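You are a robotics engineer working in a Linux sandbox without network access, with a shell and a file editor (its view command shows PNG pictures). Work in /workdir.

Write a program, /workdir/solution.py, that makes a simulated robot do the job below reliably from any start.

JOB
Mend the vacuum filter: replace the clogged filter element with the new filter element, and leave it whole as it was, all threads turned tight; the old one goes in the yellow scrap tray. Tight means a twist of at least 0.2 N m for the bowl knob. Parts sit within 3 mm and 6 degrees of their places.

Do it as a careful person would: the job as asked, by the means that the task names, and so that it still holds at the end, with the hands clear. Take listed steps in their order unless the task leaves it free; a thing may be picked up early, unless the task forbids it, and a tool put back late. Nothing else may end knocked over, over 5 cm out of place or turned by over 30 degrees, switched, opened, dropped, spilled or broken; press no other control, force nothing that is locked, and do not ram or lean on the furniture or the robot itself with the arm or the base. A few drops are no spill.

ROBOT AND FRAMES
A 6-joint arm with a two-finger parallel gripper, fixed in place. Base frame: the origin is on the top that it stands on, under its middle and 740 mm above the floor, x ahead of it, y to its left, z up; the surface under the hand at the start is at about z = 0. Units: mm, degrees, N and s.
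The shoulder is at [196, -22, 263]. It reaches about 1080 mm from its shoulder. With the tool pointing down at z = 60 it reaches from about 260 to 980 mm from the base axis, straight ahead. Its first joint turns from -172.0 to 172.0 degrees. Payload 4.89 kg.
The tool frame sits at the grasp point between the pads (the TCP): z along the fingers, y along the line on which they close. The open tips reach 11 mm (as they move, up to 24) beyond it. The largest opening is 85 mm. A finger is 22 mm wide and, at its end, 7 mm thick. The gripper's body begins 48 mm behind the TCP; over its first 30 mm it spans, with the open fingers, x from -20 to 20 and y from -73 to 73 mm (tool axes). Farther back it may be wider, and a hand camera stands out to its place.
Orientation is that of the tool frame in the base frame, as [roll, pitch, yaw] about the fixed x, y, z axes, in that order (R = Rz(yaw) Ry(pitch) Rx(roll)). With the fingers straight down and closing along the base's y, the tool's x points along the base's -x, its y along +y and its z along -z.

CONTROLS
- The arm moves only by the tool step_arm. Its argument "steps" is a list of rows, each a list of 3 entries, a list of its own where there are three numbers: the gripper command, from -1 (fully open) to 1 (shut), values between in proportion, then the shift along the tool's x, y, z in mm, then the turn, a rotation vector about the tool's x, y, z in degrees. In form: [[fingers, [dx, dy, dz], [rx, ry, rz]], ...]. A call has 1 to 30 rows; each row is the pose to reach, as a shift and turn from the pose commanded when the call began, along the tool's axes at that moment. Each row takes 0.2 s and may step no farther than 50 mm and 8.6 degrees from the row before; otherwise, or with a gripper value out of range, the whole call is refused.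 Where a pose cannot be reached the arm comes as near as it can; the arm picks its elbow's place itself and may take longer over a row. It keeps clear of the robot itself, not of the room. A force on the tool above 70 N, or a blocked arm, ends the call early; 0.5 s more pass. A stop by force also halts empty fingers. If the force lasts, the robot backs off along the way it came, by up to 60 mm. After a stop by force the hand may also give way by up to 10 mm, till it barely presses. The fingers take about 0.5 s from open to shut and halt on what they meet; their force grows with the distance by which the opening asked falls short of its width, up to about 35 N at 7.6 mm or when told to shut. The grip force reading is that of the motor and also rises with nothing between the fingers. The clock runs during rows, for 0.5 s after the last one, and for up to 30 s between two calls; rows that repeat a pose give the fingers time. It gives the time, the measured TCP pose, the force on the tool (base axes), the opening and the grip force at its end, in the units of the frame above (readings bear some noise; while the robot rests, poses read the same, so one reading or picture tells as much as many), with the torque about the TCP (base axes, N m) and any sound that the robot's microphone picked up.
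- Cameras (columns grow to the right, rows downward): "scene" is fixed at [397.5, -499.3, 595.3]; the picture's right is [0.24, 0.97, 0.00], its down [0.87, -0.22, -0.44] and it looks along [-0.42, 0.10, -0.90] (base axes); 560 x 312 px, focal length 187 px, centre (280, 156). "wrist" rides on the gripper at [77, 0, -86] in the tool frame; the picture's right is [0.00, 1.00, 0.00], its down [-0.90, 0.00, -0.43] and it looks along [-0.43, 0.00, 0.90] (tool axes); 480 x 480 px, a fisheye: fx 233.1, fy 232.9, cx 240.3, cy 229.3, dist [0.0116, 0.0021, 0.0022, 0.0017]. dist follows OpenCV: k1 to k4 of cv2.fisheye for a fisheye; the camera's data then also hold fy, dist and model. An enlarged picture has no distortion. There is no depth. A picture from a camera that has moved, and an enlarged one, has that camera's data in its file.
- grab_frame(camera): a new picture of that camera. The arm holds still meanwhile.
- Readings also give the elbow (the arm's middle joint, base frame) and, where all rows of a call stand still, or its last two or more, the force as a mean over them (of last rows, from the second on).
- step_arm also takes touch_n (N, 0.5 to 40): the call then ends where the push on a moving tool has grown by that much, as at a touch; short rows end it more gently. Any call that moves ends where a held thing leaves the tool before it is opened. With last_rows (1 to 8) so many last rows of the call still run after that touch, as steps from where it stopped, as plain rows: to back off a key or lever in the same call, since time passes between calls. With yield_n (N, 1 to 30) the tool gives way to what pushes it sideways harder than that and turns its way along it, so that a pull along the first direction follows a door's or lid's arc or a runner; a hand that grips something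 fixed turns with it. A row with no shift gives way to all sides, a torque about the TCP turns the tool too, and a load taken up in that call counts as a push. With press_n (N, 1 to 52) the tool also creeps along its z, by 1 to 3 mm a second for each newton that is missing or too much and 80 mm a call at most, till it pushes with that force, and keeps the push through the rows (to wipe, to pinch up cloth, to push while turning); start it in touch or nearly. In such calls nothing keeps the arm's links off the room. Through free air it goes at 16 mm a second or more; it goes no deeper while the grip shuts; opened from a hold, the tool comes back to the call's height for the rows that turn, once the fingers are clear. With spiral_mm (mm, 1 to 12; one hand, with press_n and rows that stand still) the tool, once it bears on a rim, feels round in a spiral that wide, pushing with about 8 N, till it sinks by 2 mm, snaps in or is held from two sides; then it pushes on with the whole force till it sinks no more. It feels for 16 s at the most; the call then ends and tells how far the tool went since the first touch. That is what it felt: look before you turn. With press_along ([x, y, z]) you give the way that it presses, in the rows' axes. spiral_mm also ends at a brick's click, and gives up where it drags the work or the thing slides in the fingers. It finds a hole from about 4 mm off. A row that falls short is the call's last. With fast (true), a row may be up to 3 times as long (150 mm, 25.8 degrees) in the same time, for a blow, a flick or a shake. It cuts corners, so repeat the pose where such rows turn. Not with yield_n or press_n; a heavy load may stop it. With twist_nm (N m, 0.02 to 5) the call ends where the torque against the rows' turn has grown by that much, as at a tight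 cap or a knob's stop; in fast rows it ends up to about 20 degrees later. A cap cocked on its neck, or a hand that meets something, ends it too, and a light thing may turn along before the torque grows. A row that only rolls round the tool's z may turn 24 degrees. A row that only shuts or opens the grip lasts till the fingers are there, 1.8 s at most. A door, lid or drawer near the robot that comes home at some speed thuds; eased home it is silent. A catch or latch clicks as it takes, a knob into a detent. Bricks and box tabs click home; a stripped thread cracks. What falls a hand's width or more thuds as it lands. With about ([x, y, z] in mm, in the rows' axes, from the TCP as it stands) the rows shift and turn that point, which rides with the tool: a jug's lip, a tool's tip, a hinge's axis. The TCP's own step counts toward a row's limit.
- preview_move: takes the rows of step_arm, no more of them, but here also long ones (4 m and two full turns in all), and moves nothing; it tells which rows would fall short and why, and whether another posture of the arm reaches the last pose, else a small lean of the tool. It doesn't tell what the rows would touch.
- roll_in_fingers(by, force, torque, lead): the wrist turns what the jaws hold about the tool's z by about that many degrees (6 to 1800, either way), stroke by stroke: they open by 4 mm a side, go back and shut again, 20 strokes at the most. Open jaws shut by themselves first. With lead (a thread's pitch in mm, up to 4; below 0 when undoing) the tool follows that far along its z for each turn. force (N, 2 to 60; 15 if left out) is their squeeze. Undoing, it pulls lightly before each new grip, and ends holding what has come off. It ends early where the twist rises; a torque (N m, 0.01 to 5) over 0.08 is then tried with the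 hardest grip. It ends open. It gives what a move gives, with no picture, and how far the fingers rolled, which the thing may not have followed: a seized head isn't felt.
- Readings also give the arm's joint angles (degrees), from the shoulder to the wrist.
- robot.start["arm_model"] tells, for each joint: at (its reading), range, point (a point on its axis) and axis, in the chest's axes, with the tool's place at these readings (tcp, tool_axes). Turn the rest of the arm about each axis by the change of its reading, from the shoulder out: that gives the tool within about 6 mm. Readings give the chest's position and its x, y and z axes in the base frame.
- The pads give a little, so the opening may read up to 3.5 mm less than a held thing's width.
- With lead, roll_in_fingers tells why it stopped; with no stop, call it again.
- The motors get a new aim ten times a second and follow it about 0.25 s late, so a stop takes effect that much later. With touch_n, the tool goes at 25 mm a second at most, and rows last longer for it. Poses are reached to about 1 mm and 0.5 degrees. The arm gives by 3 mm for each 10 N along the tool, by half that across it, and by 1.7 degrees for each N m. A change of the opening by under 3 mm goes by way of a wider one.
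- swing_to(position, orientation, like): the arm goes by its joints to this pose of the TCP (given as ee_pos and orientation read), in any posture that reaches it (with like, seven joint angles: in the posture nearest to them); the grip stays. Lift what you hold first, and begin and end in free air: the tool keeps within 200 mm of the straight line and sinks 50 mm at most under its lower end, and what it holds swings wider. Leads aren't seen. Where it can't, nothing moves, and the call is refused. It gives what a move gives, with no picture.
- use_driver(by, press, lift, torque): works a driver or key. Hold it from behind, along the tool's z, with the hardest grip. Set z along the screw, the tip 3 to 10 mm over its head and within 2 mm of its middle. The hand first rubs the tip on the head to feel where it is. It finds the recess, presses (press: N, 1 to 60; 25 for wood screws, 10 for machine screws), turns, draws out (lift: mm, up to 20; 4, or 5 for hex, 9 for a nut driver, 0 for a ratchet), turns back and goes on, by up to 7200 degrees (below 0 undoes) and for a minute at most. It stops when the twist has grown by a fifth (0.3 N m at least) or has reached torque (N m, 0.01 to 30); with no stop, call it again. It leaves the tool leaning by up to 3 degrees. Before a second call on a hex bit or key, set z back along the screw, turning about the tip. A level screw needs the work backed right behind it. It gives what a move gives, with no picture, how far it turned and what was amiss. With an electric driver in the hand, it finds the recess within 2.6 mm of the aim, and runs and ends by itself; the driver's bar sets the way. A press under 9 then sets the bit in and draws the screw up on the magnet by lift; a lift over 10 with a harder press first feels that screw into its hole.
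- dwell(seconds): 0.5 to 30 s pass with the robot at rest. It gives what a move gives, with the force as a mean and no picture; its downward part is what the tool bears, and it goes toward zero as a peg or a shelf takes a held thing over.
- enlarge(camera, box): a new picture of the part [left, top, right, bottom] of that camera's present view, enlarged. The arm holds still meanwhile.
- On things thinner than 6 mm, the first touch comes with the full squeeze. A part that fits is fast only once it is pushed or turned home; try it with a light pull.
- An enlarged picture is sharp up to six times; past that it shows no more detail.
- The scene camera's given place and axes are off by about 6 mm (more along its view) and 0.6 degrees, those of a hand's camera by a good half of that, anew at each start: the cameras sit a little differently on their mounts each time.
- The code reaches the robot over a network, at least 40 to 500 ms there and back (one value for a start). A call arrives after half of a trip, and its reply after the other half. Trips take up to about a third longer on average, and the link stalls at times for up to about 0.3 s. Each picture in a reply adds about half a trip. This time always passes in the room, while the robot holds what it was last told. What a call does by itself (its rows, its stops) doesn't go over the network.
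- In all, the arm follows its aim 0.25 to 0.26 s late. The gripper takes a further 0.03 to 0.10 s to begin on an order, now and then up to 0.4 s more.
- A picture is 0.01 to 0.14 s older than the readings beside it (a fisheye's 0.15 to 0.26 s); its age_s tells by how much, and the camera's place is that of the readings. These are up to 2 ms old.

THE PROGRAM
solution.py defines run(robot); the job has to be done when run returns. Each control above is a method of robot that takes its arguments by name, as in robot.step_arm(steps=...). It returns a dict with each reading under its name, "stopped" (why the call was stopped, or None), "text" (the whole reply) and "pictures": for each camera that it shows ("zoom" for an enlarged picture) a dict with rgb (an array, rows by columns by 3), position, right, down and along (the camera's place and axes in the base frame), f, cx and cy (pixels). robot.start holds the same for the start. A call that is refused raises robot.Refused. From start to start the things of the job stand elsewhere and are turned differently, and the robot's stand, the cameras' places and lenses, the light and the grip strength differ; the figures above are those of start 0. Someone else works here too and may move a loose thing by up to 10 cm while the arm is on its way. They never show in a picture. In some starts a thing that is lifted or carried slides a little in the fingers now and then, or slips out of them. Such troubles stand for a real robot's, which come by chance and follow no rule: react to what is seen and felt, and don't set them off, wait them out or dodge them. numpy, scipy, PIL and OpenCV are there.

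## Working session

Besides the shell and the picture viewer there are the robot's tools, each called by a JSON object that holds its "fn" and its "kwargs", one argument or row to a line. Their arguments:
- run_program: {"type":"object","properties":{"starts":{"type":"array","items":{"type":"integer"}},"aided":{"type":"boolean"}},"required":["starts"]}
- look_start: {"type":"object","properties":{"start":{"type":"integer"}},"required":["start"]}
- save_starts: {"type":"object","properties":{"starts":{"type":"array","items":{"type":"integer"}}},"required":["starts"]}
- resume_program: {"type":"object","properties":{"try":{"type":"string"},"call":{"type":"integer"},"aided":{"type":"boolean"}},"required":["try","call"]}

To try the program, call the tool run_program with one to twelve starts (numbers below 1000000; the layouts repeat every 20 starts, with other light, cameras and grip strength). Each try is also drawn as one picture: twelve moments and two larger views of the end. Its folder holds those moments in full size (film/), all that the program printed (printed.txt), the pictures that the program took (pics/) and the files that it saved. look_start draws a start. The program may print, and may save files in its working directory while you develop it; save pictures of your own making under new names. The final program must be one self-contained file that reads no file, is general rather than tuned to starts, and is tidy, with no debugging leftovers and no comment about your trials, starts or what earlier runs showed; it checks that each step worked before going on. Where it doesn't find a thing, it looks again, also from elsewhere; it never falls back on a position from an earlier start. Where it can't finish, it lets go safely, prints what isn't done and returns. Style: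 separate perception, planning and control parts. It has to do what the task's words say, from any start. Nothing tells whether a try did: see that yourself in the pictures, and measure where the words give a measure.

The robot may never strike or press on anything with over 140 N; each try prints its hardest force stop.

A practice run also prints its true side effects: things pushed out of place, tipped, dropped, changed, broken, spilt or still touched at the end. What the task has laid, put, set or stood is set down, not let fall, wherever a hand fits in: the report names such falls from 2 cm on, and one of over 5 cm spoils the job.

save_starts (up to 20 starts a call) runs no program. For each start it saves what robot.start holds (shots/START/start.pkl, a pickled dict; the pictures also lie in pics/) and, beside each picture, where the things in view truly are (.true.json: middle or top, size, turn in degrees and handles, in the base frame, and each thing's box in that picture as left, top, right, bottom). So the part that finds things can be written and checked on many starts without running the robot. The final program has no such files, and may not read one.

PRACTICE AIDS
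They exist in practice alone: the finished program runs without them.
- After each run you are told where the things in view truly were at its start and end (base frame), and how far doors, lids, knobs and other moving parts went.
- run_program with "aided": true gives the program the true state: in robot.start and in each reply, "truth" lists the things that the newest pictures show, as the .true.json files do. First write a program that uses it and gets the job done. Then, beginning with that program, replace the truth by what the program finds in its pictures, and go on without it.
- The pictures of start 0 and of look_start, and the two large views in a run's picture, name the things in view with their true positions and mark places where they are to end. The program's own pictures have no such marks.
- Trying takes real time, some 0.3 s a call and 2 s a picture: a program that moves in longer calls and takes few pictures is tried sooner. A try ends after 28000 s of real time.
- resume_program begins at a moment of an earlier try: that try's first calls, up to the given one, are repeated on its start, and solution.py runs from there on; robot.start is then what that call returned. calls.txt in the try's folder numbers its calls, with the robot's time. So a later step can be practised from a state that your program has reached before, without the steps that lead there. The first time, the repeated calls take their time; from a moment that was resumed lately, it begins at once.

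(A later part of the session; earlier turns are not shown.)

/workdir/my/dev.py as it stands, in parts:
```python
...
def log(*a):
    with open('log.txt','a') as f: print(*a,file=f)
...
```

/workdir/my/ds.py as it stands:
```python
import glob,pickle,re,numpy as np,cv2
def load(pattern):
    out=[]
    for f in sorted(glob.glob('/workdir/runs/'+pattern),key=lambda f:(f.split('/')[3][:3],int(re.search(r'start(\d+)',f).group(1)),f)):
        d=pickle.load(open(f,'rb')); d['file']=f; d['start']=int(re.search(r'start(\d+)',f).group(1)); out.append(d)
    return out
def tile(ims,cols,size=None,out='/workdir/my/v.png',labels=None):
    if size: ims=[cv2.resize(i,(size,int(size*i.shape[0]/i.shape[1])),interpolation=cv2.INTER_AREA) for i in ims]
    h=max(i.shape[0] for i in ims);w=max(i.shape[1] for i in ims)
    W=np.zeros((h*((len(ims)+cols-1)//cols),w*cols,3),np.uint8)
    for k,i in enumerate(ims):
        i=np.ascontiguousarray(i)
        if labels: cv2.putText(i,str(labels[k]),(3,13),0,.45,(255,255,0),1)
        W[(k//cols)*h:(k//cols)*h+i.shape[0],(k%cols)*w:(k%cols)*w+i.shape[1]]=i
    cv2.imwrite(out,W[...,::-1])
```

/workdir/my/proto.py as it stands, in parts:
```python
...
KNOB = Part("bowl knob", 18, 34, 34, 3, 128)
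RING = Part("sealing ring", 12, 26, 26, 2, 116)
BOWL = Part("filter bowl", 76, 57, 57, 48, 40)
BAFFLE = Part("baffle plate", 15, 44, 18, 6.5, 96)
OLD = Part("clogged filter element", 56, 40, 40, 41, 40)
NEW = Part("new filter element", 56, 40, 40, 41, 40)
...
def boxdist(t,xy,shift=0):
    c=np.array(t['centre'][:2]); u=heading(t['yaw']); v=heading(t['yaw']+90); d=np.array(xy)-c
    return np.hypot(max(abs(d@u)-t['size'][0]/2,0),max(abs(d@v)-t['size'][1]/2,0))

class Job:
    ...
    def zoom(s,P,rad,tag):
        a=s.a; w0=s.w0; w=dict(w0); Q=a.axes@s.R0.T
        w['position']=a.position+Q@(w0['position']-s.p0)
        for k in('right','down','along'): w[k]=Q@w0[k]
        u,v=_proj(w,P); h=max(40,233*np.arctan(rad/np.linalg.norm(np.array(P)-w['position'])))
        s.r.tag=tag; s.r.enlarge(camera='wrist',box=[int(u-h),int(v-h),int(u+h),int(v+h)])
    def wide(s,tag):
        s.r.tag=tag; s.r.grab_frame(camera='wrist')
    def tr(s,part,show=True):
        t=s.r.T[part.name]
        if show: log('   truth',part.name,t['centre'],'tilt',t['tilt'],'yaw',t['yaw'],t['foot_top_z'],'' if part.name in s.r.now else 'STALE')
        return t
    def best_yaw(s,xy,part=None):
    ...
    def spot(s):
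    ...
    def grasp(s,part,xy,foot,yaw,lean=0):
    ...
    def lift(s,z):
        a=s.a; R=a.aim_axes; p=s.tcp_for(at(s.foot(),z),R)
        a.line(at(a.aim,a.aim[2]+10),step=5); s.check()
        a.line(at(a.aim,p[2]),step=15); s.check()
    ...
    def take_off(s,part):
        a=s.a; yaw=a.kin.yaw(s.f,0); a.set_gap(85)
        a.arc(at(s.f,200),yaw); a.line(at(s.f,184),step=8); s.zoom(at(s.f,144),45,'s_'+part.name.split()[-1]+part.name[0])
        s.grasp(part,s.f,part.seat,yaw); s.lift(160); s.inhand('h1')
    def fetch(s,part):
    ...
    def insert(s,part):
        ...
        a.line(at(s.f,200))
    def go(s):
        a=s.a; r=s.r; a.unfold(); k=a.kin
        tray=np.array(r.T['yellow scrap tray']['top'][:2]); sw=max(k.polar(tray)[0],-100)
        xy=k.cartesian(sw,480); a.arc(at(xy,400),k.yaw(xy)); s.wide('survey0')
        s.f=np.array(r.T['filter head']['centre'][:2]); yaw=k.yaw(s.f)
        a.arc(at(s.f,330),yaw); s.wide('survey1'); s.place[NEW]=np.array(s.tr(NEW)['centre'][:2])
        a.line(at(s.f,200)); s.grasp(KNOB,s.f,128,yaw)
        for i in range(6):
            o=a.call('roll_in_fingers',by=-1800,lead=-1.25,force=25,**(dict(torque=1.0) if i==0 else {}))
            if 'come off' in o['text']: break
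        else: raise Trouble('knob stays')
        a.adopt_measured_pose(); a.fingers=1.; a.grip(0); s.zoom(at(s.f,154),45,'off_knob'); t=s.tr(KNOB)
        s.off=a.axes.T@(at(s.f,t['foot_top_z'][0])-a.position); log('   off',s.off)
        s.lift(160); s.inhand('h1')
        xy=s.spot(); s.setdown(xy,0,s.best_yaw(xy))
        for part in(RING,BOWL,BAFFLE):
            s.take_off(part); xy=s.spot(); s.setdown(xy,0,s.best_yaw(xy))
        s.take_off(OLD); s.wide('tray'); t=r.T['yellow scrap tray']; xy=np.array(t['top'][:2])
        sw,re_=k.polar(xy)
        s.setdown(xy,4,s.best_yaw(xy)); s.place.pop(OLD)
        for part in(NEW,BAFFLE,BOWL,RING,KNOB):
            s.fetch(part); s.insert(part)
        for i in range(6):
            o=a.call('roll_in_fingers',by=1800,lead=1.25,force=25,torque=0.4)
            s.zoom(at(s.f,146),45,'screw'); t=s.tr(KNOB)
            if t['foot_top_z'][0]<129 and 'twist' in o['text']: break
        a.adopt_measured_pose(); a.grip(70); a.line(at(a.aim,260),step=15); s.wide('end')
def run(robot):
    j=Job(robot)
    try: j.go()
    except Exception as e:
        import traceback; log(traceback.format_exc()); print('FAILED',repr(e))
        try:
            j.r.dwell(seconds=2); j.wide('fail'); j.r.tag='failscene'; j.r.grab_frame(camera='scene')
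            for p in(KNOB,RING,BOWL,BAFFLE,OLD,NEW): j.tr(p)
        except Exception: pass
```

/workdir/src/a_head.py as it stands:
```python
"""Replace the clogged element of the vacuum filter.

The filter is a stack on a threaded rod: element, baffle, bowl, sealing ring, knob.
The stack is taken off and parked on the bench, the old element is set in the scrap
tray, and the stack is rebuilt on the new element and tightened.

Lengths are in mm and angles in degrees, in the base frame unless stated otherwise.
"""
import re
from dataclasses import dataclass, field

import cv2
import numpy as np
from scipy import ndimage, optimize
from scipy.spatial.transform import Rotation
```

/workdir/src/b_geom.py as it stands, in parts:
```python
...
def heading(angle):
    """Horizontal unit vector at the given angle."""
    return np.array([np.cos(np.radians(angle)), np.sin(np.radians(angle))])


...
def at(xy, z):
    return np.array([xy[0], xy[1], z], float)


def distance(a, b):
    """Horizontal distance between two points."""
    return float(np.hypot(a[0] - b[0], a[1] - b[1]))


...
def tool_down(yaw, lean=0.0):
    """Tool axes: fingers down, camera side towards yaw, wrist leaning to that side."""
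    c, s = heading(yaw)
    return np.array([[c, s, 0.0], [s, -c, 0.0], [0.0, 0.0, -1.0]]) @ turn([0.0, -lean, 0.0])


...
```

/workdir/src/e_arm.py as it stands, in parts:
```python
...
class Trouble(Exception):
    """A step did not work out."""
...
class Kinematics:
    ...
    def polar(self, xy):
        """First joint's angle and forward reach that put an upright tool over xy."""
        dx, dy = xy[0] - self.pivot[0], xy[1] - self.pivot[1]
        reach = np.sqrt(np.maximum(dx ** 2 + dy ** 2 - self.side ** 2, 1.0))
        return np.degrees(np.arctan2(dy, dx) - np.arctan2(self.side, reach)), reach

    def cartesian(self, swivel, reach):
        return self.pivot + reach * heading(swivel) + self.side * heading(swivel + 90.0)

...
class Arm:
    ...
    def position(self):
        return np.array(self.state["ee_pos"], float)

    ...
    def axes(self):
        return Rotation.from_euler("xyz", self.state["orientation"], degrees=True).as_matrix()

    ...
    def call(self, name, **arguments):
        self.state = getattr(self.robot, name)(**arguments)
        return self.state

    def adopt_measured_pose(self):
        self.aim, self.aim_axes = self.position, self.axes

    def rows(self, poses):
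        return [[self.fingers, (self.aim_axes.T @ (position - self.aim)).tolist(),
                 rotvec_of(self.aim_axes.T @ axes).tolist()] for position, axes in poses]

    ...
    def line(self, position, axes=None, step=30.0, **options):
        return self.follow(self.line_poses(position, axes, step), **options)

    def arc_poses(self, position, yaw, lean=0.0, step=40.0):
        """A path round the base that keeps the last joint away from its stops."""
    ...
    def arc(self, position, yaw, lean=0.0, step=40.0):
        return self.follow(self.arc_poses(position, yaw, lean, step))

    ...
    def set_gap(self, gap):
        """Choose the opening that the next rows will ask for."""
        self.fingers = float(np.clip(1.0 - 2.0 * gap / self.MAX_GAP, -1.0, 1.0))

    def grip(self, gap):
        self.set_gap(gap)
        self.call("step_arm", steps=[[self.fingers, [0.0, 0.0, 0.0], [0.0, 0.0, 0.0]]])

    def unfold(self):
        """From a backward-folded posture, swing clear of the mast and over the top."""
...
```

```bash
cd /workdir && cat > my/lg.sh <<'E'
#!/bin/bash
# compact log
grep -v "^  #[0-9]* [0-9.]* [0-9]*  p" $1/log.txt | grep -v "enlarge\|grab_frame" | cut -c1-330 | sed 's/o\[[^]]*\] //; s/; the commanded pose is now the measured one//'
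E
chmod +x my/lg.sh; tail -32 runs/013_start2/log.txt | cut -c1-300; echo; my/lg.sh runs/013_start2 | grep "in-hand\|MOVED"; echo 7; my/lg.sh runs/013_start7 | grep "in-hand\|MOVED\|lean\|roll_in\|xy err\|spiral"
```

```text
   truth filter bowl [437.0, -138.0, 38.0] tilt 0 yaw -128.0 [0.0, 76.0] 
  #158 391.1 1  p[435.3, -137.4, 106.5] o[179.9, 0.0, 140.4] F[0.4, 0.3, -0.1] Tz0.01 gap79.3 j7 -0.2 
  #159 393.4 8 {'touch_n': 5} p[438.0, -136.6, 68.3] o[179.9, -0.1, 140.4] F[1.0, 0.7, 0.1] Tz-0.03 gap79.3 j7 0.2 
  #160 395.1 1  p[437.9, -136.5, 68.3] o[179.9, 0.0, 140.4] F[0.04, 0.05, 0.23] Tz0.0 gap56.6 j7 0.2 
   truth filter bowl [438.0, -136.0, 38.0] tilt 0 yaw -127.0 [0.0, 76.0] 
  #162 396.5 2  p[436.9, -137.4, 78.0] o[179.9, -0.1, 140.4] F[0.6, -0.3, -2.0] Tz0.01 gap56.6 j7 0.0 
  #163 399.4 11  p[438.2, -138.2, 228.7] o[179.9, 0.0, 140.4] F[0.3, -0.3, -0.6] Tz0.0 gap56.6 j7 0.0 
   truth filter bowl [438.0, -138.0, 198.0] tilt 0 yaw -127.0 [160.0, 236.0] 
   in-hand error (tool) [ 0.5 -0.1  0.4] tilt 0
  #165 401.9 5  p[435.4, -276.4, 228.3] o[-179.9, -0.1, 126.7] F[0.8, 0.8, 1.2] Tz0.01 gap0.0 j7 0.3 heard: thud | stopped in row 5: the held thing left the tool; the commanded pose is now the measured one
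Traceback (most recent call last):
  File "solution.py", line 484, in run
    try: j.go()
         ~~~~^^
  File "solution.py", line 476, in go
    s.fetch(part); s.insert(part)
                   ~~~~~~~~^^^^^^
  File "solution.py", line 437, in insert
    a.arc(s.tcp_for(at(s.f,160),R),yaw,step=30); s.check()
                                                 ~~~~~~~^^
  File "solution.py", line 378, in check
    if s.a.gap<s.held.neck-5: raise Dropped(s.held.name)
                              ^^^^^^^^^^^^^^^^^^^^^^^^^^
<run_path>.Dropped: filter bowl

  #166 404.6 dwell {'seconds': 2} p[435.4, -276.2, 228.3] o[-179.9, -0.1, 126.7] F[-0.17, 0.06, 0.06] Tz0.02 gap0.0 j7 0.3 
   truth bowl knob [295.0, -280.0, 9.0] tilt 0 yaw 108.0 [0.0, 18.0] 
   truth sealing ring [436.0, -419.0, 6.0] tilt 0 yaw -69.0 [0.0, 12.0] 
   truth filter bowl [558.0, -76.0, 38.0] tilt 180 yaw 23.0 [0.0, 76.0] 
   truth baffle plate [437.0, -279.0, 104.0] tilt 0 yaw -76.0 [96.0, 111.0] 
   truth clogged filter element [675.0, -331.0, 32.0] tilt 0 yaw -60.0 [4.0, 60.0] 
   truth new filter element [437.0, -278.0, 68.0] tilt 0 yaw -87.0 [40.0, 96.0] 

   in-hand error (tool) [ 0.  -0.9  0.1] tilt 2
   in-hand error (tool) [-0.4 -0.5 -0. ] tilt 0
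   in-hand error (tool) [-0.3 -0.3 -0. ] tilt 1
   in-hand error (tool) [ 0.2  0.  -0.6] tilt 0
   in-hand error (tool) [-0.2 -0.1 -0.4] tilt 0
   in-hand error (tool) [-0.5  0.1  0.4] tilt 0
   in-hand error (tool) [-0.7  0.1  0. ] tilt 0
   in-hand error (tool) [-0.4 -0.6  0.4] tilt 0
   in-hand error (tool) [-0.4 -0.2 -0.2] tilt 1
   in-hand error (tool) [-0.4 -0.2  0.1] tilt 1
   in-hand error (tool) [-0.2  0.1  0.2] tilt 0
   in-hand error (tool) [-0.2  0.4  0.2] tilt 0
   in-hand error (tool) [-0.8  0.4 -0.3] tilt 0
   in-hand error (tool) [0.1 0.3 0.1] tilt 0
   in-hand error (tool) [-0.  -0.6  0.1] tilt 0
   in-hand error (tool) [-0.6  0.1 -0.7] tilt 0
   in-hand error (tool) [ 0.5 -0.1  0.4] tilt 0
7
  #10 74.7 roll_in_fingers {'by': -1800, 'lead': -1.25, 'force': 25, 'torque': 1.0} p[196.4, -517.6, 158.1] F[0.09, -0.1, -0.25] Tz0.0 gap50.7 j7 -150.0 fingers rolled: -870.0 | strokes: 6
  #11 147.8 roll_in_fingers {'by': -1800, 'lead': -1.25, 'force': 25} p[196.8, -517.3, 161.3] F[0.1, 0.19, -0.08] Tz0.02 gap50.7 j7 -149.2 fingers rolled: -900.0 | strokes: 6
  #12 192.7 roll_in_fingers {'by': -1800, 'lead': -1.25, 'force': 25} p[196.1, -517.2, 168.5] F[0.1, -0.2, -0.4] Tz-0.02 gap34.2 j7 -149.9 fingers rolled: -540.0 | strokes: 4 | stopped: it has come off its thread and is still held
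   in-hand error (tool) [-1.1  0.9 -1. ] tilt 1
   in-hand error (tool) [-0.5  0.1 -1.2] tilt 2
   in-hand error (tool) [ 0.5 -0.4  0.1] tilt 0
   in-hand error (tool) [ 0.1 -0.4 -2.8] tilt 0
   in-hand error (tool) [ 1.4 -0.3  0. ] tilt 0
   in-hand error (tool) [ 1.6 -0.1  0.2] tilt 0
   in-hand error (tool) [ 0.7 -0.4 -0.1] tilt 0
   in-hand error (tool) [ 1.4  0.3 -0.1] tilt 1
   in-hand error (tool) [ 0.9 -0.1  0.3] tilt 0
   in-hand error (tool) [ 0.8  0.2 -0.3] tilt 1
   lean 8 -18.624369388240552 True
   in-hand error (tool) [-0.3 -0.9 -0.4] tilt 0
   in-hand error (tool) [ 0.3 -1.1  0.3] tilt 0
   in-hand error (tool) [-0.7  0.3 -0.3] tilt 0
   in-hand error (tool) [-0.4  0.1 -0.6] tilt 0
   xy error [-0.9 -0.3]
   in-hand error (tool) [ 0.3 -0.3  0.5] tilt 1
   in-hand error (tool) [-0.2  0.   0.8] tilt 0
   in-hand error (tool) [-0.   0.4  0.4] tilt 0
   xy error [-0.6 -0.4]
   in-hand error (tool) [ 0.2  0.4 -0.3] tilt 0
  #169 374.2 3 {'press_n': 10, 'spiral_mm': 4} p[195.0, -517.4, 128.3] F[0.51, 1.13, 4.71] Tz-0.01 gap17.1 j7 -0.6 the tool went since the first touch: [-0.9, 1.1, 0.8] | stopped in row 3: it sank and bears again, or is held from two sides
   in-hand error (tool) [ 0.7 -0.7  0.5] tilt 1
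   in-hand error (tool) [-0.2 -0.2  0. ] tilt 0
   in-hand error (tool) [0.1 0.1 0.8] tilt 0
   xy error [ 0.4 -0.3]
   in-hand error (tool) [-0.2  0.3  0.2] tilt 0
   in-hand error (tool) [-0.6 -0.3  0.3] tilt 0
   in-hand error (tool) [-0.   0.2 -0.3] tilt 0
   xy error [0.5 0.3]
   in-hand error (tool) [-0.2  0.3  0.4] tilt 0
  #219 431.9 3 {'press_n': 10, 'spiral_mm': 4} p[196.3, -516.0, 142.0] F[-0.17, 0.86, 5.2] Tz0.01 gap24.3 j7 0.3 the tool went since the first touch: [0.3, 1.6, 0.2] | stopped in row 3: it sank and bears again, or is held from two sides
   in-hand error (tool) [-0.6 -0.3  0.2] tilt 1
   in-hand error (tool) [ 1.1 -0.3 -0.2] tilt 2
   in-hand error (tool) [ 1.1 -0.5 -0.4] tilt 2
   xy error [0.2 0.2]
   in-hand error (tool) [ 1.4 -0.1 -0.1] tilt 0
  #245 516.9 roll_in_fingers {'by': 1800, 'lead': 1.25, 'force': 25, 'torque': 0.4} p[196.1, -517.1, 156.7] F[0.07, -0.12, 0.08] Tz0.01 gap50.1 j7 150.5 fingers rolled: 1050.0 | strokes: 7
  #247 578.6 roll_in_fingers {'by': 1800, 'lead': 1.25, 'force': 25, 'torque': 0.4} p[196.3, -517.2, 153.4] F[-0.21, -0.33, 0.14] Tz0.01 gap50.1 j7 150.2 fingers rolled: 900.0 | strokes: 6
  #249 613.6 roll_in_fingers {'by': 1800, 'lead': 1.25, 'force': 25, 'torque': 0.4} p[195.8, -516.1, 152.6] F[0.06, 0.06, 0.03] Tz0.03 gap48.9 j7 -22.4 fingers rolled: 234.0 | strokes: 4 | stopped: the twist at the wrist rose to the torque asked for
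```

View /workdir/runs/013_start2/film.png

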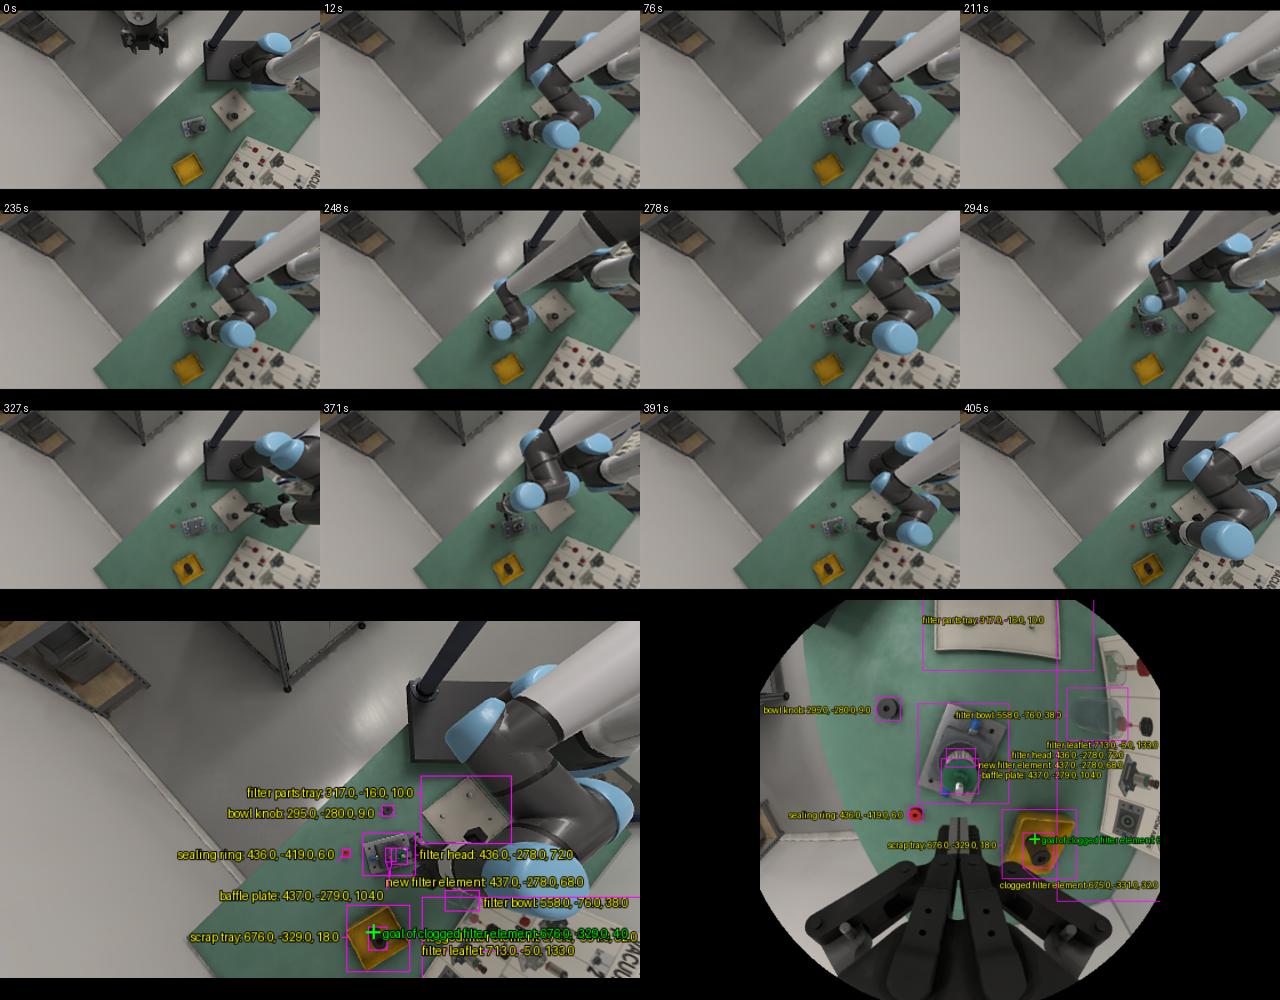

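```bash
cd /workdir && python - <<'E'
import sys; sys.path.insert(0,'my')
from ds import *
D=load('013_start0/d*close_*.pkl')+load('013_start0/d*h3_*.pkl')+load('013_start7/d*close_*.pkl')[1:]+load('013_start7/d*_s_*.pkl')+load('013_start2/d*fail.pkl')
tile([d['pic']['rgb'] for d in D],5,320,labels=[d['tag'] for d in D])
E
```

```text
(no output)
```

View /workdir/my/v.png

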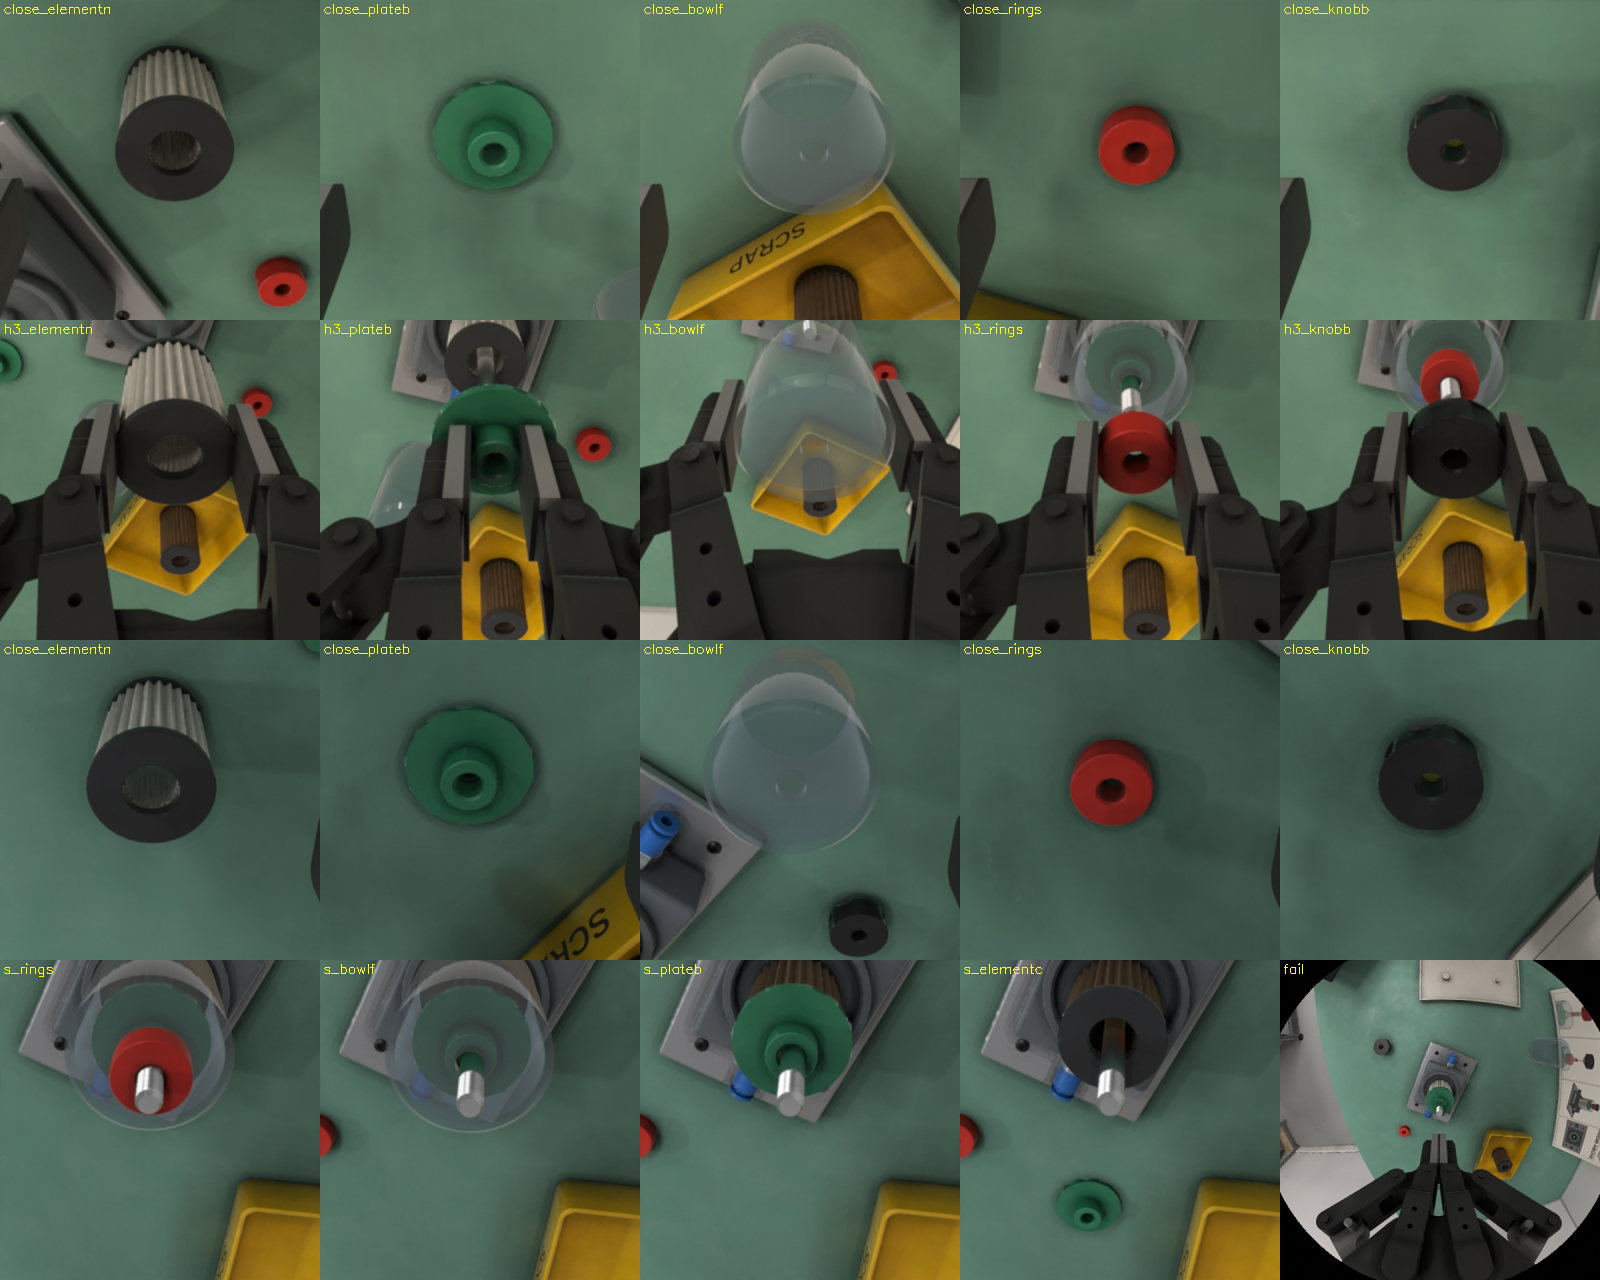

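```bash
cd /workdir && python - <<'E'
s=open('my/proto.py').read()
s=s[:s.index("    def go(s):")]+'''
    def photo(s,part,i):
        a=s.a;k=a.kin;nm=part.name.split()[-1]+part.name[0]
        a.set_gap(85); a.line(at(a.aim,max(220,a.aim[2]))); a.arc(at(s.f,330),k.yaw(s.f,s.rng.choice([-90,0,90]))); s.wide(f'far_{nm}'); t=s.tr(part)
        if part.name not in s.r.now:
            a.arc(at(s.f,420),k.yaw(s.f,130)); s.wide(f'far_{nm}'); t=s.tr(part)
            if part.name not in s.r.now: return None
        c=np.array(t['centre'])
        if c[2]<0: return None
        try: s.zoom(c,70,f'farz_{nm}')
        except s.r.Refused: pass
        xy=c[:2]; sw,re_=k.polar(xy)
        if sw<-103 or not 290<re_<800: return None
        yaw=s.best_yaw(xy,part); roll=k.roll(xy,yaw)
        for dr in (0,100 if roll<0 else -100):
            y=k.yaw(xy,roll+dr); a.arc(at(xy-30*heading(y),200),y); s.zoom(c,70,f'mid_{nm}'); t=s.tr(part,False); c=np.array(t['centre'])
        if distance(c,s.f)<110 or boxdist(s.r.T['filter leaflet'],c[:2])<35: return None
        xy=c[:2]
        a.arc(at(xy,200),yaw); a.line(at(xy,max(t['foot_top_z'][1]+40,75)),step=20); s.zoom(c,55,f'near_{nm}'); t=s.tr(part)
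        log('   RESULT',part.name,t); s.place[part]=np.array(t['centre'][:2])
        return t
    def toss(s,part,lean):
        a=s.a; xy=s.spot(); yaw=a.kin.yaw(xy,s.rng.uniform(-60,60)); z=a.aim[2]
        xy=xy+(xy-s.f)*.25
        if a.kin.polar(xy)[0]<-100: xy=s.spot()
        if lean:
            a.arc(at(xy,z),yaw,0); a.line(at(xy,125),tool_down(yaw,lean)); a.grip(85); a.line(at(xy,220),tool_down(yaw))
        else:
            P=a.arc_poses(at(xy,z),yaw,0,step=25); rows=a.rows(P)[:30]
            for r in rows[-3:]: r[0]=-1
            a.call('step_arm',steps=rows); a.adopt_measured_pose(); a.fingers=-1
        a.call('dwell',seconds=2); log('   TOSS',part.name,lean,np.round(a.position))
    def regrab(s,part,t):
        a=s.a;k=a.kin; c=np.array(t['centre']); xy=c[:2]
        yaw=s.best_yaw(xy,part)
        if 20<t['tilt']<160:
            yaw=min((t['yaw'],t['yaw']+180),key=lambda y:abs(k.roll(xy,y)))
        a.set_gap(85); a.line(at(a.aim,200)); a.arc(at(xy,200),yaw); a.line(at(xy,t['foot_top_z'][1]+35),step=25)
        a.set_gap(min(85,max(part.width,part.height)+15))
        a.line(at(xy,max(t['foot_top_z'][0]+27,t['foot_top_z'][1]-5)),step=5,touch_n=5); a.grip(0); g=a.gap
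        a.line(at(xy,200),step=20); log('   regrab',part.name,t['tilt'],g,a.gap)
        return a.gap>3
    def go(s):
        a=s.a; r=s.r; a.unfold(); k=a.kin; s.rng=np.random.default_rng(int(abs(a.position[0]*10)))
        tray=np.array(r.T['yellow scrap tray']['top'][:2]); sw=max(k.polar(tray)[0],-100)
        xy=k.cartesian(sw,480); a.arc(at(xy,400),k.yaw(xy)); s.wide('survey0')
        s.f=np.array(r.T['filter head']['centre'][:2]); yaw=k.yaw(s.f)
        a.arc(at(s.f,330),yaw); s.wide('survey1'); s.place[NEW]=np.array(s.tr(NEW)['centre'][:2])
        for i,(roll,z) in enumerate([(-120,260),(-120,185),(120,185),(0,185)]):
            a.arc(at(s.f,z),k.yaw(s.f,roll)); s.zoom(at(s.f,146),30,f'cal{i}')
        s.grasp(KNOB,s.f,128,yaw)
        for i in range(6):
            o=a.call('roll_in_fingers',by=-1800,lead=-1.25,force=25,**(dict(torque=1.0) if i==0 else {}))
            if 'come off' in o['text']: break
        else: raise Trouble('knob stays')
        a.adopt_measured_pose(); a.fingers=1.; a.grip(0); s.zoom(at(s.f,154),45,'off_knob'); t=s.tr(KNOB)
        s.off=a.axes.T@(at(s.f,t['foot_top_z'][0])-a.position)
        for part in(KNOB,RING,BOWL,BAFFLE,OLD,NEW):
            try:
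                if part is KNOB: s.lift(160)
                elif part is NEW: s.fetch(part)
                else:
                    s.f=np.array(r.T['filter head']['centre'][:2]); s.take_off(part)
            except Trouble as e:
                log('   NATURAL',repr(e)); s.photo(part,0); continue
            for i,lean in enumerate((0,-58,-58)):
                s.place.pop(part,None); s.toss(part,lean); t=s.photo(part,i)
                if t is None or i==2 or not s.regrab(part,t): break
            a.set_gap(85); a.line(at(a.aim,200))
'''+s[s.index("def run(robot):"):]
open('my/tossdata.py','w').write(s)
E
cat src/a_head.py src/b_geom.py src/e_arm.py my/dev.py my/tossdata.py > solution.py && python -c "import solution"
```

```text
(no output)
```

{"fn": "run_program", "kwargs": {
  "starts": [1,5,6,9],
  "aided": true
}}

```text
start 1: the program ran to its end; ended at 683 s after 341 calls; force stops 0; side effects: vf baffle on the floor; picture: runs/014_start1/film.png
truly, at the start (base frame, mm): filter head middle [523.0, 103.0, 72.0], turned 16.0 degrees; new filter element middle [525.0, 240.0, 28.0], turned 160.0 degrees; baffle plate middle [523.0, 103.0, 104.0], turned 16.0 degrees; filter bowl middle [523.0, 103.0, 78.0], turned 16.0 degrees; sealing ring middle [523.0, 103.0, 122.0], turned 16.0 degrees; bowl knob middle [523.0, 103.0, 137.0], turned 16.0 degrees; clogged filter element middle [523.0, 103.0, 68.0], turned 16.0 degrees; yellow scrap tray top [756.0, 243.0, 4.0], turned -25.0 degrees
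truly, at the end (base frame, mm): filter head middle [522.0, 103.0, 72.0], turned 16.0 degrees; new filter element middle [504.0, 276.0, 20.0], turned 13.0 degrees; filter bowl middle [478.0, 11.0, 34.0], turned 53.0 degrees; sealing ring middle [349.0, -134.0, 6.0], turned -170.0 degrees; bowl knob middle [411.0, -58.0, 17.0], turned 85.0 degrees; clogged filter element middle [508.0, -61.0, 20.0], turned 142.0 degrees; yellow scrap tray top [756.0, 243.0, 4.0], turned -25.0 degrees; filter leaflet middle [450.0, 501.0, 133.0], turned -3.0 degrees; scrap tray middle [756.0, 243.0, 18.0], turned -25.0 degrees; filter parts tray middle [237.0, 219.0, 10.0], turned -28.0 degrees

start 5: the program ran to its end; ended at 629 s after 286 calls; force stops 0; side effects: vf worn was dropped, not set down; picture: runs/014_start5/film.png
truly, at the start (base frame, mm): filter head middle [116.0, -480.0, 72.0], turned -91.0 degrees; new filter element middle [220.0, -441.0, 28.0], turned 124.0 degrees; baffle plate middle [116.0, -480.0, 104.0], turned -91.0 degrees; filter bowl middle [116.0, -480.0, 78.0], turned -91.0 degrees; sealing ring middle [116.0, -480.0, 122.0], turned -91.0 degrees; bowl knob middle [116.0, -480.0, 137.0], turned -91.0 degrees; clogged filter element middle [116.0, -480.0, 68.0], turned -91.0 degrees; yellow scrap tray top [197.0, -703.0, 4.0], turned -93.0 degrees; scrap tray middle [197.0, -703.0, 18.0], turned -93.0 degrees
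truly, at the end (base frame, mm): filter head middle [116.0, -479.0, 72.0], turned -91.0 degrees; new filter element middle [287.0, -458.0, 20.0], turned 161.0 degrees; baffle plate middle [92.0, -576.0, 8.0], turned -56.0 degrees; filter bowl middle [-12.0, -577.0, 29.0], turned 72.0 degrees; sealing ring middle [219.0, -559.0, 6.0], turned -61.0 degrees; bowl knob middle [183.0, -522.0, 9.0], turned 109.0 degrees; clogged filter element middle [88.0, -627.0, 20.0], turned 49.0 degrees; yellow scrap tray top [197.0, -703.0, 4.0], turned -93.0 degrees; filter leaflet middle [453.0, -487.0, 133.0], turned -89.0 degrees; filter parts tray middle [203.0, -256.0, 10.0], turned -103.0 degrees; scrap tray middle [197.0, -703.0, 18.0], turned -93.0 degrees

start 6: the program ran to its end; ended at 945 s after 440 calls; force stops 0; side effects: vf seal on the floor; picture: runs/014_start6/film.png
truly, at the start (base frame, mm): filter head middle [470.0, -244.0, 72.0], turned -25.0 degrees; new filter element middle [299.0, -124.0, 34.0], turned 119.0 degrees; baffle plate middle [470.0, -244.0, 104.0], turned -25.0 degrees; filter bowl middle [470.0, -244.0, 78.0], turned -25.0 degrees; sealing ring middle [470.0, -244.0, 122.0], turned -25.0 degrees; bowl knob middle [470.0, -244.0, 137.0], turned -25.0 degrees; clogged filter element middle [470.0, -244.0, 68.0], turned -25.0 degrees; yellow scrap tray top [682.0, -400.0, 4.0], turned -39.0 degrees; filter leaflet middle [684.0, 1.0, 133.0], turned -40.0 degrees; filter parts tray middle [321.0, -45.0, 10.0], turned -42.0 degrees
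truly, at the end (base frame, mm): filter head middle [470.0, -244.0, 72.0], turned -25.0 degrees; new filter element middle [538.0, -65.0, 20.0], turned -173.0 degrees; baffle plate middle [256.0, -330.0, 10.0], turned -23.0 degrees; filter bowl middle [213.0, -378.0, 28.0], turned -74.0 degrees; bowl knob middle [466.0, -383.0, 9.0], turned -155.0 degrees; clogged filter element middle [355.0, -354.0, 20.0], turned 58.0 degrees; yellow scrap tray top [682.0, -400.0, 4.0], turned -39.0 degrees; filter leaflet middle [684.0, 1.0, 133.0], turned -40.0 degrees; filter parts tray middle [321.0, -45.0, 10.0], turned -42.0 degrees; scrap tray middle [682.0, -400.0, 18.0], turned -39.0 degrees

start 9: the program ran to its end; ended at 800 s after 345 calls; force stops 1, the hardest at 70 N; side effects: none; picture: runs/014_start9/film.png
truly, at the start (base frame, mm): filter head middle [275.0, -456.0, 72.0], turned -54.0 degrees; new filter element middle [146.0, -492.0, 28.0], turned 98.0 degrees; baffle plate middle [275.0, -456.0, 104.0], turned -54.0 degrees; filter bowl middle [275.0, -456.0, 78.0], turned -54.0 degrees; bowl knob middle [275.0, -456.0, 137.0], turned -54.0 degrees; clogged filter element middle [275.0, -456.0, 68.0], turned -54.0 degrees; yellow scrap tray top [259.0, -720.0, 4.0], turned -111.0 degrees; filter leaflet middle [549.0, -583.0, 133.0], turned -93.0 degrees; scrap tray middle [259.0, -720.0, 18.0], turned -111.0 degrees
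truly, at the end (base frame, mm): filter head middle [275.0, -457.0, 72.0], turned -55.0 degrees; new filter element middle [132.0, -438.0, 20.0], turned -71.0 degrees; baffle plate middle [375.0, -239.0, 14.0], turned -126.0 degrees; filter bowl middle [416.0, -564.0, 29.0], turned -93.0 degrees; sealing ring middle [191.0, -300.0, 6.0], turned -74.0 degrees; bowl knob middle [122.0, -293.0, 9.0], turned -69.0 degrees; clogged filter element middle [275.0, -457.0, 68.0], turned -74.0 degrees; yellow scrap tray top [259.0, -720.0, 4.0], turned -111.0 degrees; filter parts tray middle [271.0, -178.0, 10.0], turned -98.0 degrees; scrap tray middle [259.0, -720.0, 18.0], turned -111.0 degrees; filter leaflet middle [549.0, -583.0, 133.0], turned -93.0 degrees
```

```bash
cd /workdir; for s in 1 5 6 9; do echo == $s; grep "TOSS\|RESULT\|NATURAL\|regrab\|left the tool\|Trace\|Error" runs/014_start$s/log.txt | sed "s/{'name': '[a-z ]*', //; s/'size'/sz/; s/'foot_top_z'/ft/; s/'centre'//; s/filter //; s/\.0//g" | cut -c1-150 | grep -v "regrab" ; done
```

```text
== 1
   TOSS bowl knob 0 [524. -71. 186.]
   RESULT bowl knob : [530, -52, 9], sz: [34, 34, 18], 'yaw': -2, 'tilt': 180, ft: [0, 18]}
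   TOSS bowl knob -58 [523. -72. 219.]
   RESULT bowl knob : [485, -96, 9], sz: [34, 34, 18], 'yaw': 5, 'tilt': 180, ft: [0, 18]}
   TOSS bowl knob -58 [524. -70. 220.]
   RESULT bowl knob : [411, -58, 17], sz: [34, 34, 18], 'yaw': 85, 'tilt': 90, ft: [-6, 40]}
   TOSS sealing ring 0 [522. -72. 186.]
   RESULT sealing ring : [529, -19, 6], sz: [26, 26, 12], 'yaw': 59, 'tilt': 0, ft: [0, 12]}
   TOSS sealing ring -58 [522. -71. 220.]
   TOSS bowl 0 [522. -70. 226.]
   RESULT bowl : [525, -26, 38], sz: [57, 57, 76], 'yaw': 15, 'tilt': 0, ft: [0, 76]}
   TOSS bowl -58 [523. -71. 221.]
   RESULT bowl : [527, -84, 29], sz: [57, 57, 76], 'yaw': 24, 'tilt': 90, ft: [-11, 68]}
   TOSS bowl -58 [522. -72. 220.]
   TOSS baffle plate 0 [521. -71. 191.]
   TOSS clogged element 0 [523. -73. 222.]
   RESULT clogged element : [607, -39, 20], sz: [40, 40, 56], 'yaw': 96, 'tilt': 90, ft: [-8, 48]}
   TOSS clogged element -58 [522. -71. 220.]
   RESULT clogged element : [501, -74, 20], sz: [40, 40, 56], 'yaw': 166, 'tilt': 90, ft: [-6, 46]}
   TOSS clogged element -58 [523. -71. 221.]
   RESULT clogged element : [508, -61, 20], sz: [40, 40, 56], 'yaw': 142, 'tilt': 90, ft: [-3, 44]}
   TOSS new element 0 [522. 278. 222.]
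   RESULT new element : [524, 255, 28], sz: [40, 40, 56], 'yaw': -161, 'tilt': 0, ft: [0, 56]}
   TOSS new element -58 [521. 278. 220.]
   RESULT new element : [525, 281, 20], sz: [40, 40, 56], 'yaw': -49, 'tilt': 90, ft: [-3, 44]}
   TOSS new element -58 [520. 277. 220.]
   RESULT new element : [504, 276, 20], sz: [40, 40, 56], 'yaw': 13, 'tilt': 90, ft: [-5, 46]}
== 5
   TOSS bowl knob 0 [ 266. -580.  187.]
   RESULT bowl knob : [305, -500, 9], sz: [34, 34, 18], 'yaw': -32, 'tilt': 180, ft: [0, 18]}
   TOSS bowl knob -58 [ 266. -580.  221.]
   TOSS sealing ring 0 [ 266. -579.  184.]
   RESULT sealing ring : [219, -559, 6], sz: [26, 26, 12], 'yaw': -61, 'tilt': 0, ft: [0, 12]}
  #86 314.6 9  p[218.5, -559.4, 47.9] o[-179.9, 0.2, 32.6] F[0, -0.4, 0.5] Tz-01 gap0 j7 60 stopped in row 3: the held thing left the tool; the comman
   TOSS bowl 0 [  74. -640.  229.]
   RESULT bowl : [93, -624, 29], sz: [57, 57, 76], 'yaw': -174, 'tilt': 90, ft: [-9, 67]}
   TOSS bowl -58 [  76. -639.  220.]
   TOSS baffle plate 0 [  76. -638.  191.]
   TOSS clogged element 0 [  76. -639.  223.]
   RESULT clogged element : [80, -639, 20], sz: [40, 40, 56], 'yaw': -11, 'tilt': 90, ft: [-8, 48]}
   TOSS clogged element -58 [  76. -638.  220.]
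   RESULT clogged element : [79, -619, 20], sz: [40, 40, 56], 'yaw': 79, 'tilt': 90, ft: [-5, 46]}
   TOSS clogged element -58 [  76. -640.  221.]
   RESULT clogged element : [88, -627, 20], sz: [40, 40, 56], 'yaw': 49, 'tilt': 90, ft: [-4, 45]}
   TOSS new element 0 [ 291. -454.  221.]
   RESULT new element : [235, -446, 28], sz: [40, 40, 56], 'yaw': 111, 'tilt': 0, ft: [0, 56]}
  #248 565.4 12  p[290.9, -453.8, 200.7] o[-179.9, -0.2, 138.7] F[0.4, 0.5, -0.4] Tz0 gap0 j7 -36.9 heard: thud | stopped in row 12: the held thing le
   TOSS new element -58 [ 292. -454.  220.]
   RESULT new element : [289, -454, 28], sz: [40, 40, 56], 'yaw': -127, 'tilt': 0, ft: [0, 56]}
   TOSS new element -58 [ 291. -455.  219.]
   RESULT new element : [287, -458, 20], sz: [40, 40, 56], 'yaw': 161, 'tilt': 90, ft: [-7, 48]}
== 6
   TOSS bowl knob 0 [ 470. -418.  188.]
   RESULT bowl knob : [476, -396, 9], sz: [34, 34, 18], 'yaw': -103, 'tilt': 180, ft: [0, 18]}
   TOSS bowl knob -58 [ 471. -419.  220.]
   RESULT bowl knob : [385, -370, 9], sz: [34, 34, 18], 'yaw': -142, 'tilt': 0, ft: [0, 18]}
   TOSS bowl knob -58 [ 469. -420.  220.]
   RESULT bowl knob : [463, -382, 9], sz: [34, 34, 18], 'yaw': -149, 'tilt': 0, ft: [0, 18]}
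   TOSS sealing ring 0 [ 345. -369.  185.]
   RESULT sealing ring : [387, -338, 6], sz: [26, 26, 12], 'yaw': -71, 'tilt': 0, ft: [0, 12]}
   TOSS sealing ring -58 [ 344. -369.  220.]
   RESULT sealing ring : [370, -343, 6], sz: [26, 26, 12], 'yaw': -178, 'tilt': 0, ft: [0, 12]}
   TOSS sealing ring -58 [ 346. -369.  221.]
   TOSS bowl 0 [ 345. -369.  226.]
   RESULT bowl : [386, -337, 38], sz: [57, 57, 76], 'yaw': -65, 'tilt': 0, ft: [0, 76]}
   TOSS bowl -58 [ 345. -369.  220.]
   RESULT bowl : [349, -370, 29], sz: [57, 57, 76], 'yaw': -127, 'tilt': 90, ft: [-3, 60]}
   TOSS bowl -58 [ 345. -369.  220.]
   RESULT bowl : [215, -378, 29], sz: [57, 57, 76], 'yaw': -76, 'tilt': 90, ft: [-11, 68]}
   TOSS baffle plate 0 [ 346. -370.  190.]
   RESULT baffle plate : [375, -342, 8], sz: [44, 44, 15], 'yaw': -31, 'tilt': 0, ft: [0, 15]}
   TOSS baffle plate -58 [ 345. -368.  220.]
   RESULT baffle plate : [294, -303, 8], sz: [44, 44, 15], 'yaw': -115, 'tilt': 180, ft: [0, 15]}
   TOSS baffle plate -58 [ 345. -368.  221.]
   RESULT baffle plate : [256, -330, 10], sz: [44, 44, 15], 'yaw': -23, 'tilt': 156, ft: [-8, 29]}
   TOSS clogged element 0 [ 345. -370.  225.]
   RESULT clogged element : [424, -351, 20], sz: [40, 40, 56], 'yaw': -98, 'tilt': 90, ft: [-1, 41]}
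   TOSS clogged element -58 [ 344. -369.  220.]
   RESULT clogged element : [332, -378, 20], sz: [40, 40, 56], 'yaw': -12, 'tilt': 90, ft: [-7, 48]}
   TOSS clogged element -58 [ 346. -370.  220.]
   RESULT clogged element : [355, -354, 20], sz: [40, 40, 56], 'yaw': 58, 'tilt': 90, ft: [-7, 47]}
   TOSS new element 0 [496. -69. 224.]
   RESULT new element : [457, -89, 28], sz: [40, 40, 56], 'yaw': 138, 'tilt': 0, ft: [0, 56]}
   TOSS new element -58 [494. -70. 221.]
   RESULT new element : [496, -71, 20], sz: [40, 40, 56], 'yaw': 1, 'tilt': 90, ft: [-6, 47]}
   TOSS new element -58 [494. -69. 219.]
   RESULT new element : [538, -65, 20], sz: [40, 40, 56], 'yaw': -173, 'tilt': 90, ft: [-5, 45]}
== 9
   TOSS bowl knob 0 [ 150. -332.  189.]
   RESULT bowl knob : [111, -475, 9], sz: [34, 34, 18], 'yaw': -45, 'tilt': 180, ft: [0, 18]}
   TOSS bowl knob -58 [ 151. -329.  220.]
   TOSS sealing ring 0 [ 150. -330.  185.]
   RESULT sealing ring : [172, -364, 6], sz: [26, 26, 12], 'yaw': -109, 'tilt': 0, ft: [0, 12]}
   TOSS sealing ring -58 [ 150. -331.  220.]
   RESULT sealing ring : [194, -310, 6], sz: [26, 26, 12], 'yaw': -15, 'tilt': 180, ft: [0, 12]}
   TOSS sealing ring -58 [ 151. -331.  220.]
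   RESULT sealing ring : [191, -300, 6], sz: [26, 26, 12], 'yaw': -74, 'tilt': 180, ft: [0, 12]}
   TOSS bowl 0 [ 400. -581.  228.]
   RESULT bowl : [364, -552, 38], sz: [57, 57, 76], 'yaw': -35, 'tilt': 0, ft: [0, 76]}
   TOSS bowl -58 [ 400. -580.  221.]
   RESULT bowl : [395, -598, 29], sz: [57, 57, 76], 'yaw': -3, 'tilt': 90, ft: [-10, 67]}
   TOSS bowl -58 [ 400. -581.  220.]
   RESULT bowl : [416, -564, 29], sz: [57, 57, 76], 'yaw': -93, 'tilt': 90, ft: [-3, 60]}
   TOSS baffle plate 0 [ 400. -330.  190.]
   RESULT baffle plate : [369, -374, 8], sz: [44, 44, 15], 'yaw': -79, 'tilt': 0, ft: [0, 15]}
   TOSS baffle plate -58 [ 400. -331.  219.]
   RESULT baffle plate : [406, -249, 8], sz: [44, 44, 15], 'yaw': -124, 'tilt': 180, ft: [0, 15]}
   TOSS baffle plate -58 [ 399. -331.  221.]
   RESULT baffle plate : [375, -239, 14], sz: [44, 44, 15], 'yaw': -126, 'tilt': 19, ft: [-3, 31]}
   NATURAL Dropped('clogged element')
   TOSS new element 0 [ 136. -456.  222.]
   RESULT new element : [141, -457, 28], sz: [40, 40, 56], 'yaw': 63, 'tilt': 0, ft: [0, 56]}
   TOSS new element -58 [ 135. -456.  221.]
   RESULT new element : [130, -460, 20], sz: [40, 40, 56], 'yaw': 144, 'tilt': 90, ft: [-7, 47]}
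   TOSS new element -58 [ 134. -456.  221.]
   RESULT new element : [132, -438, 20], sz: [40, 40, 56], 'yaw': -71, 'tilt': 90, ft: [-7, 48]}
```

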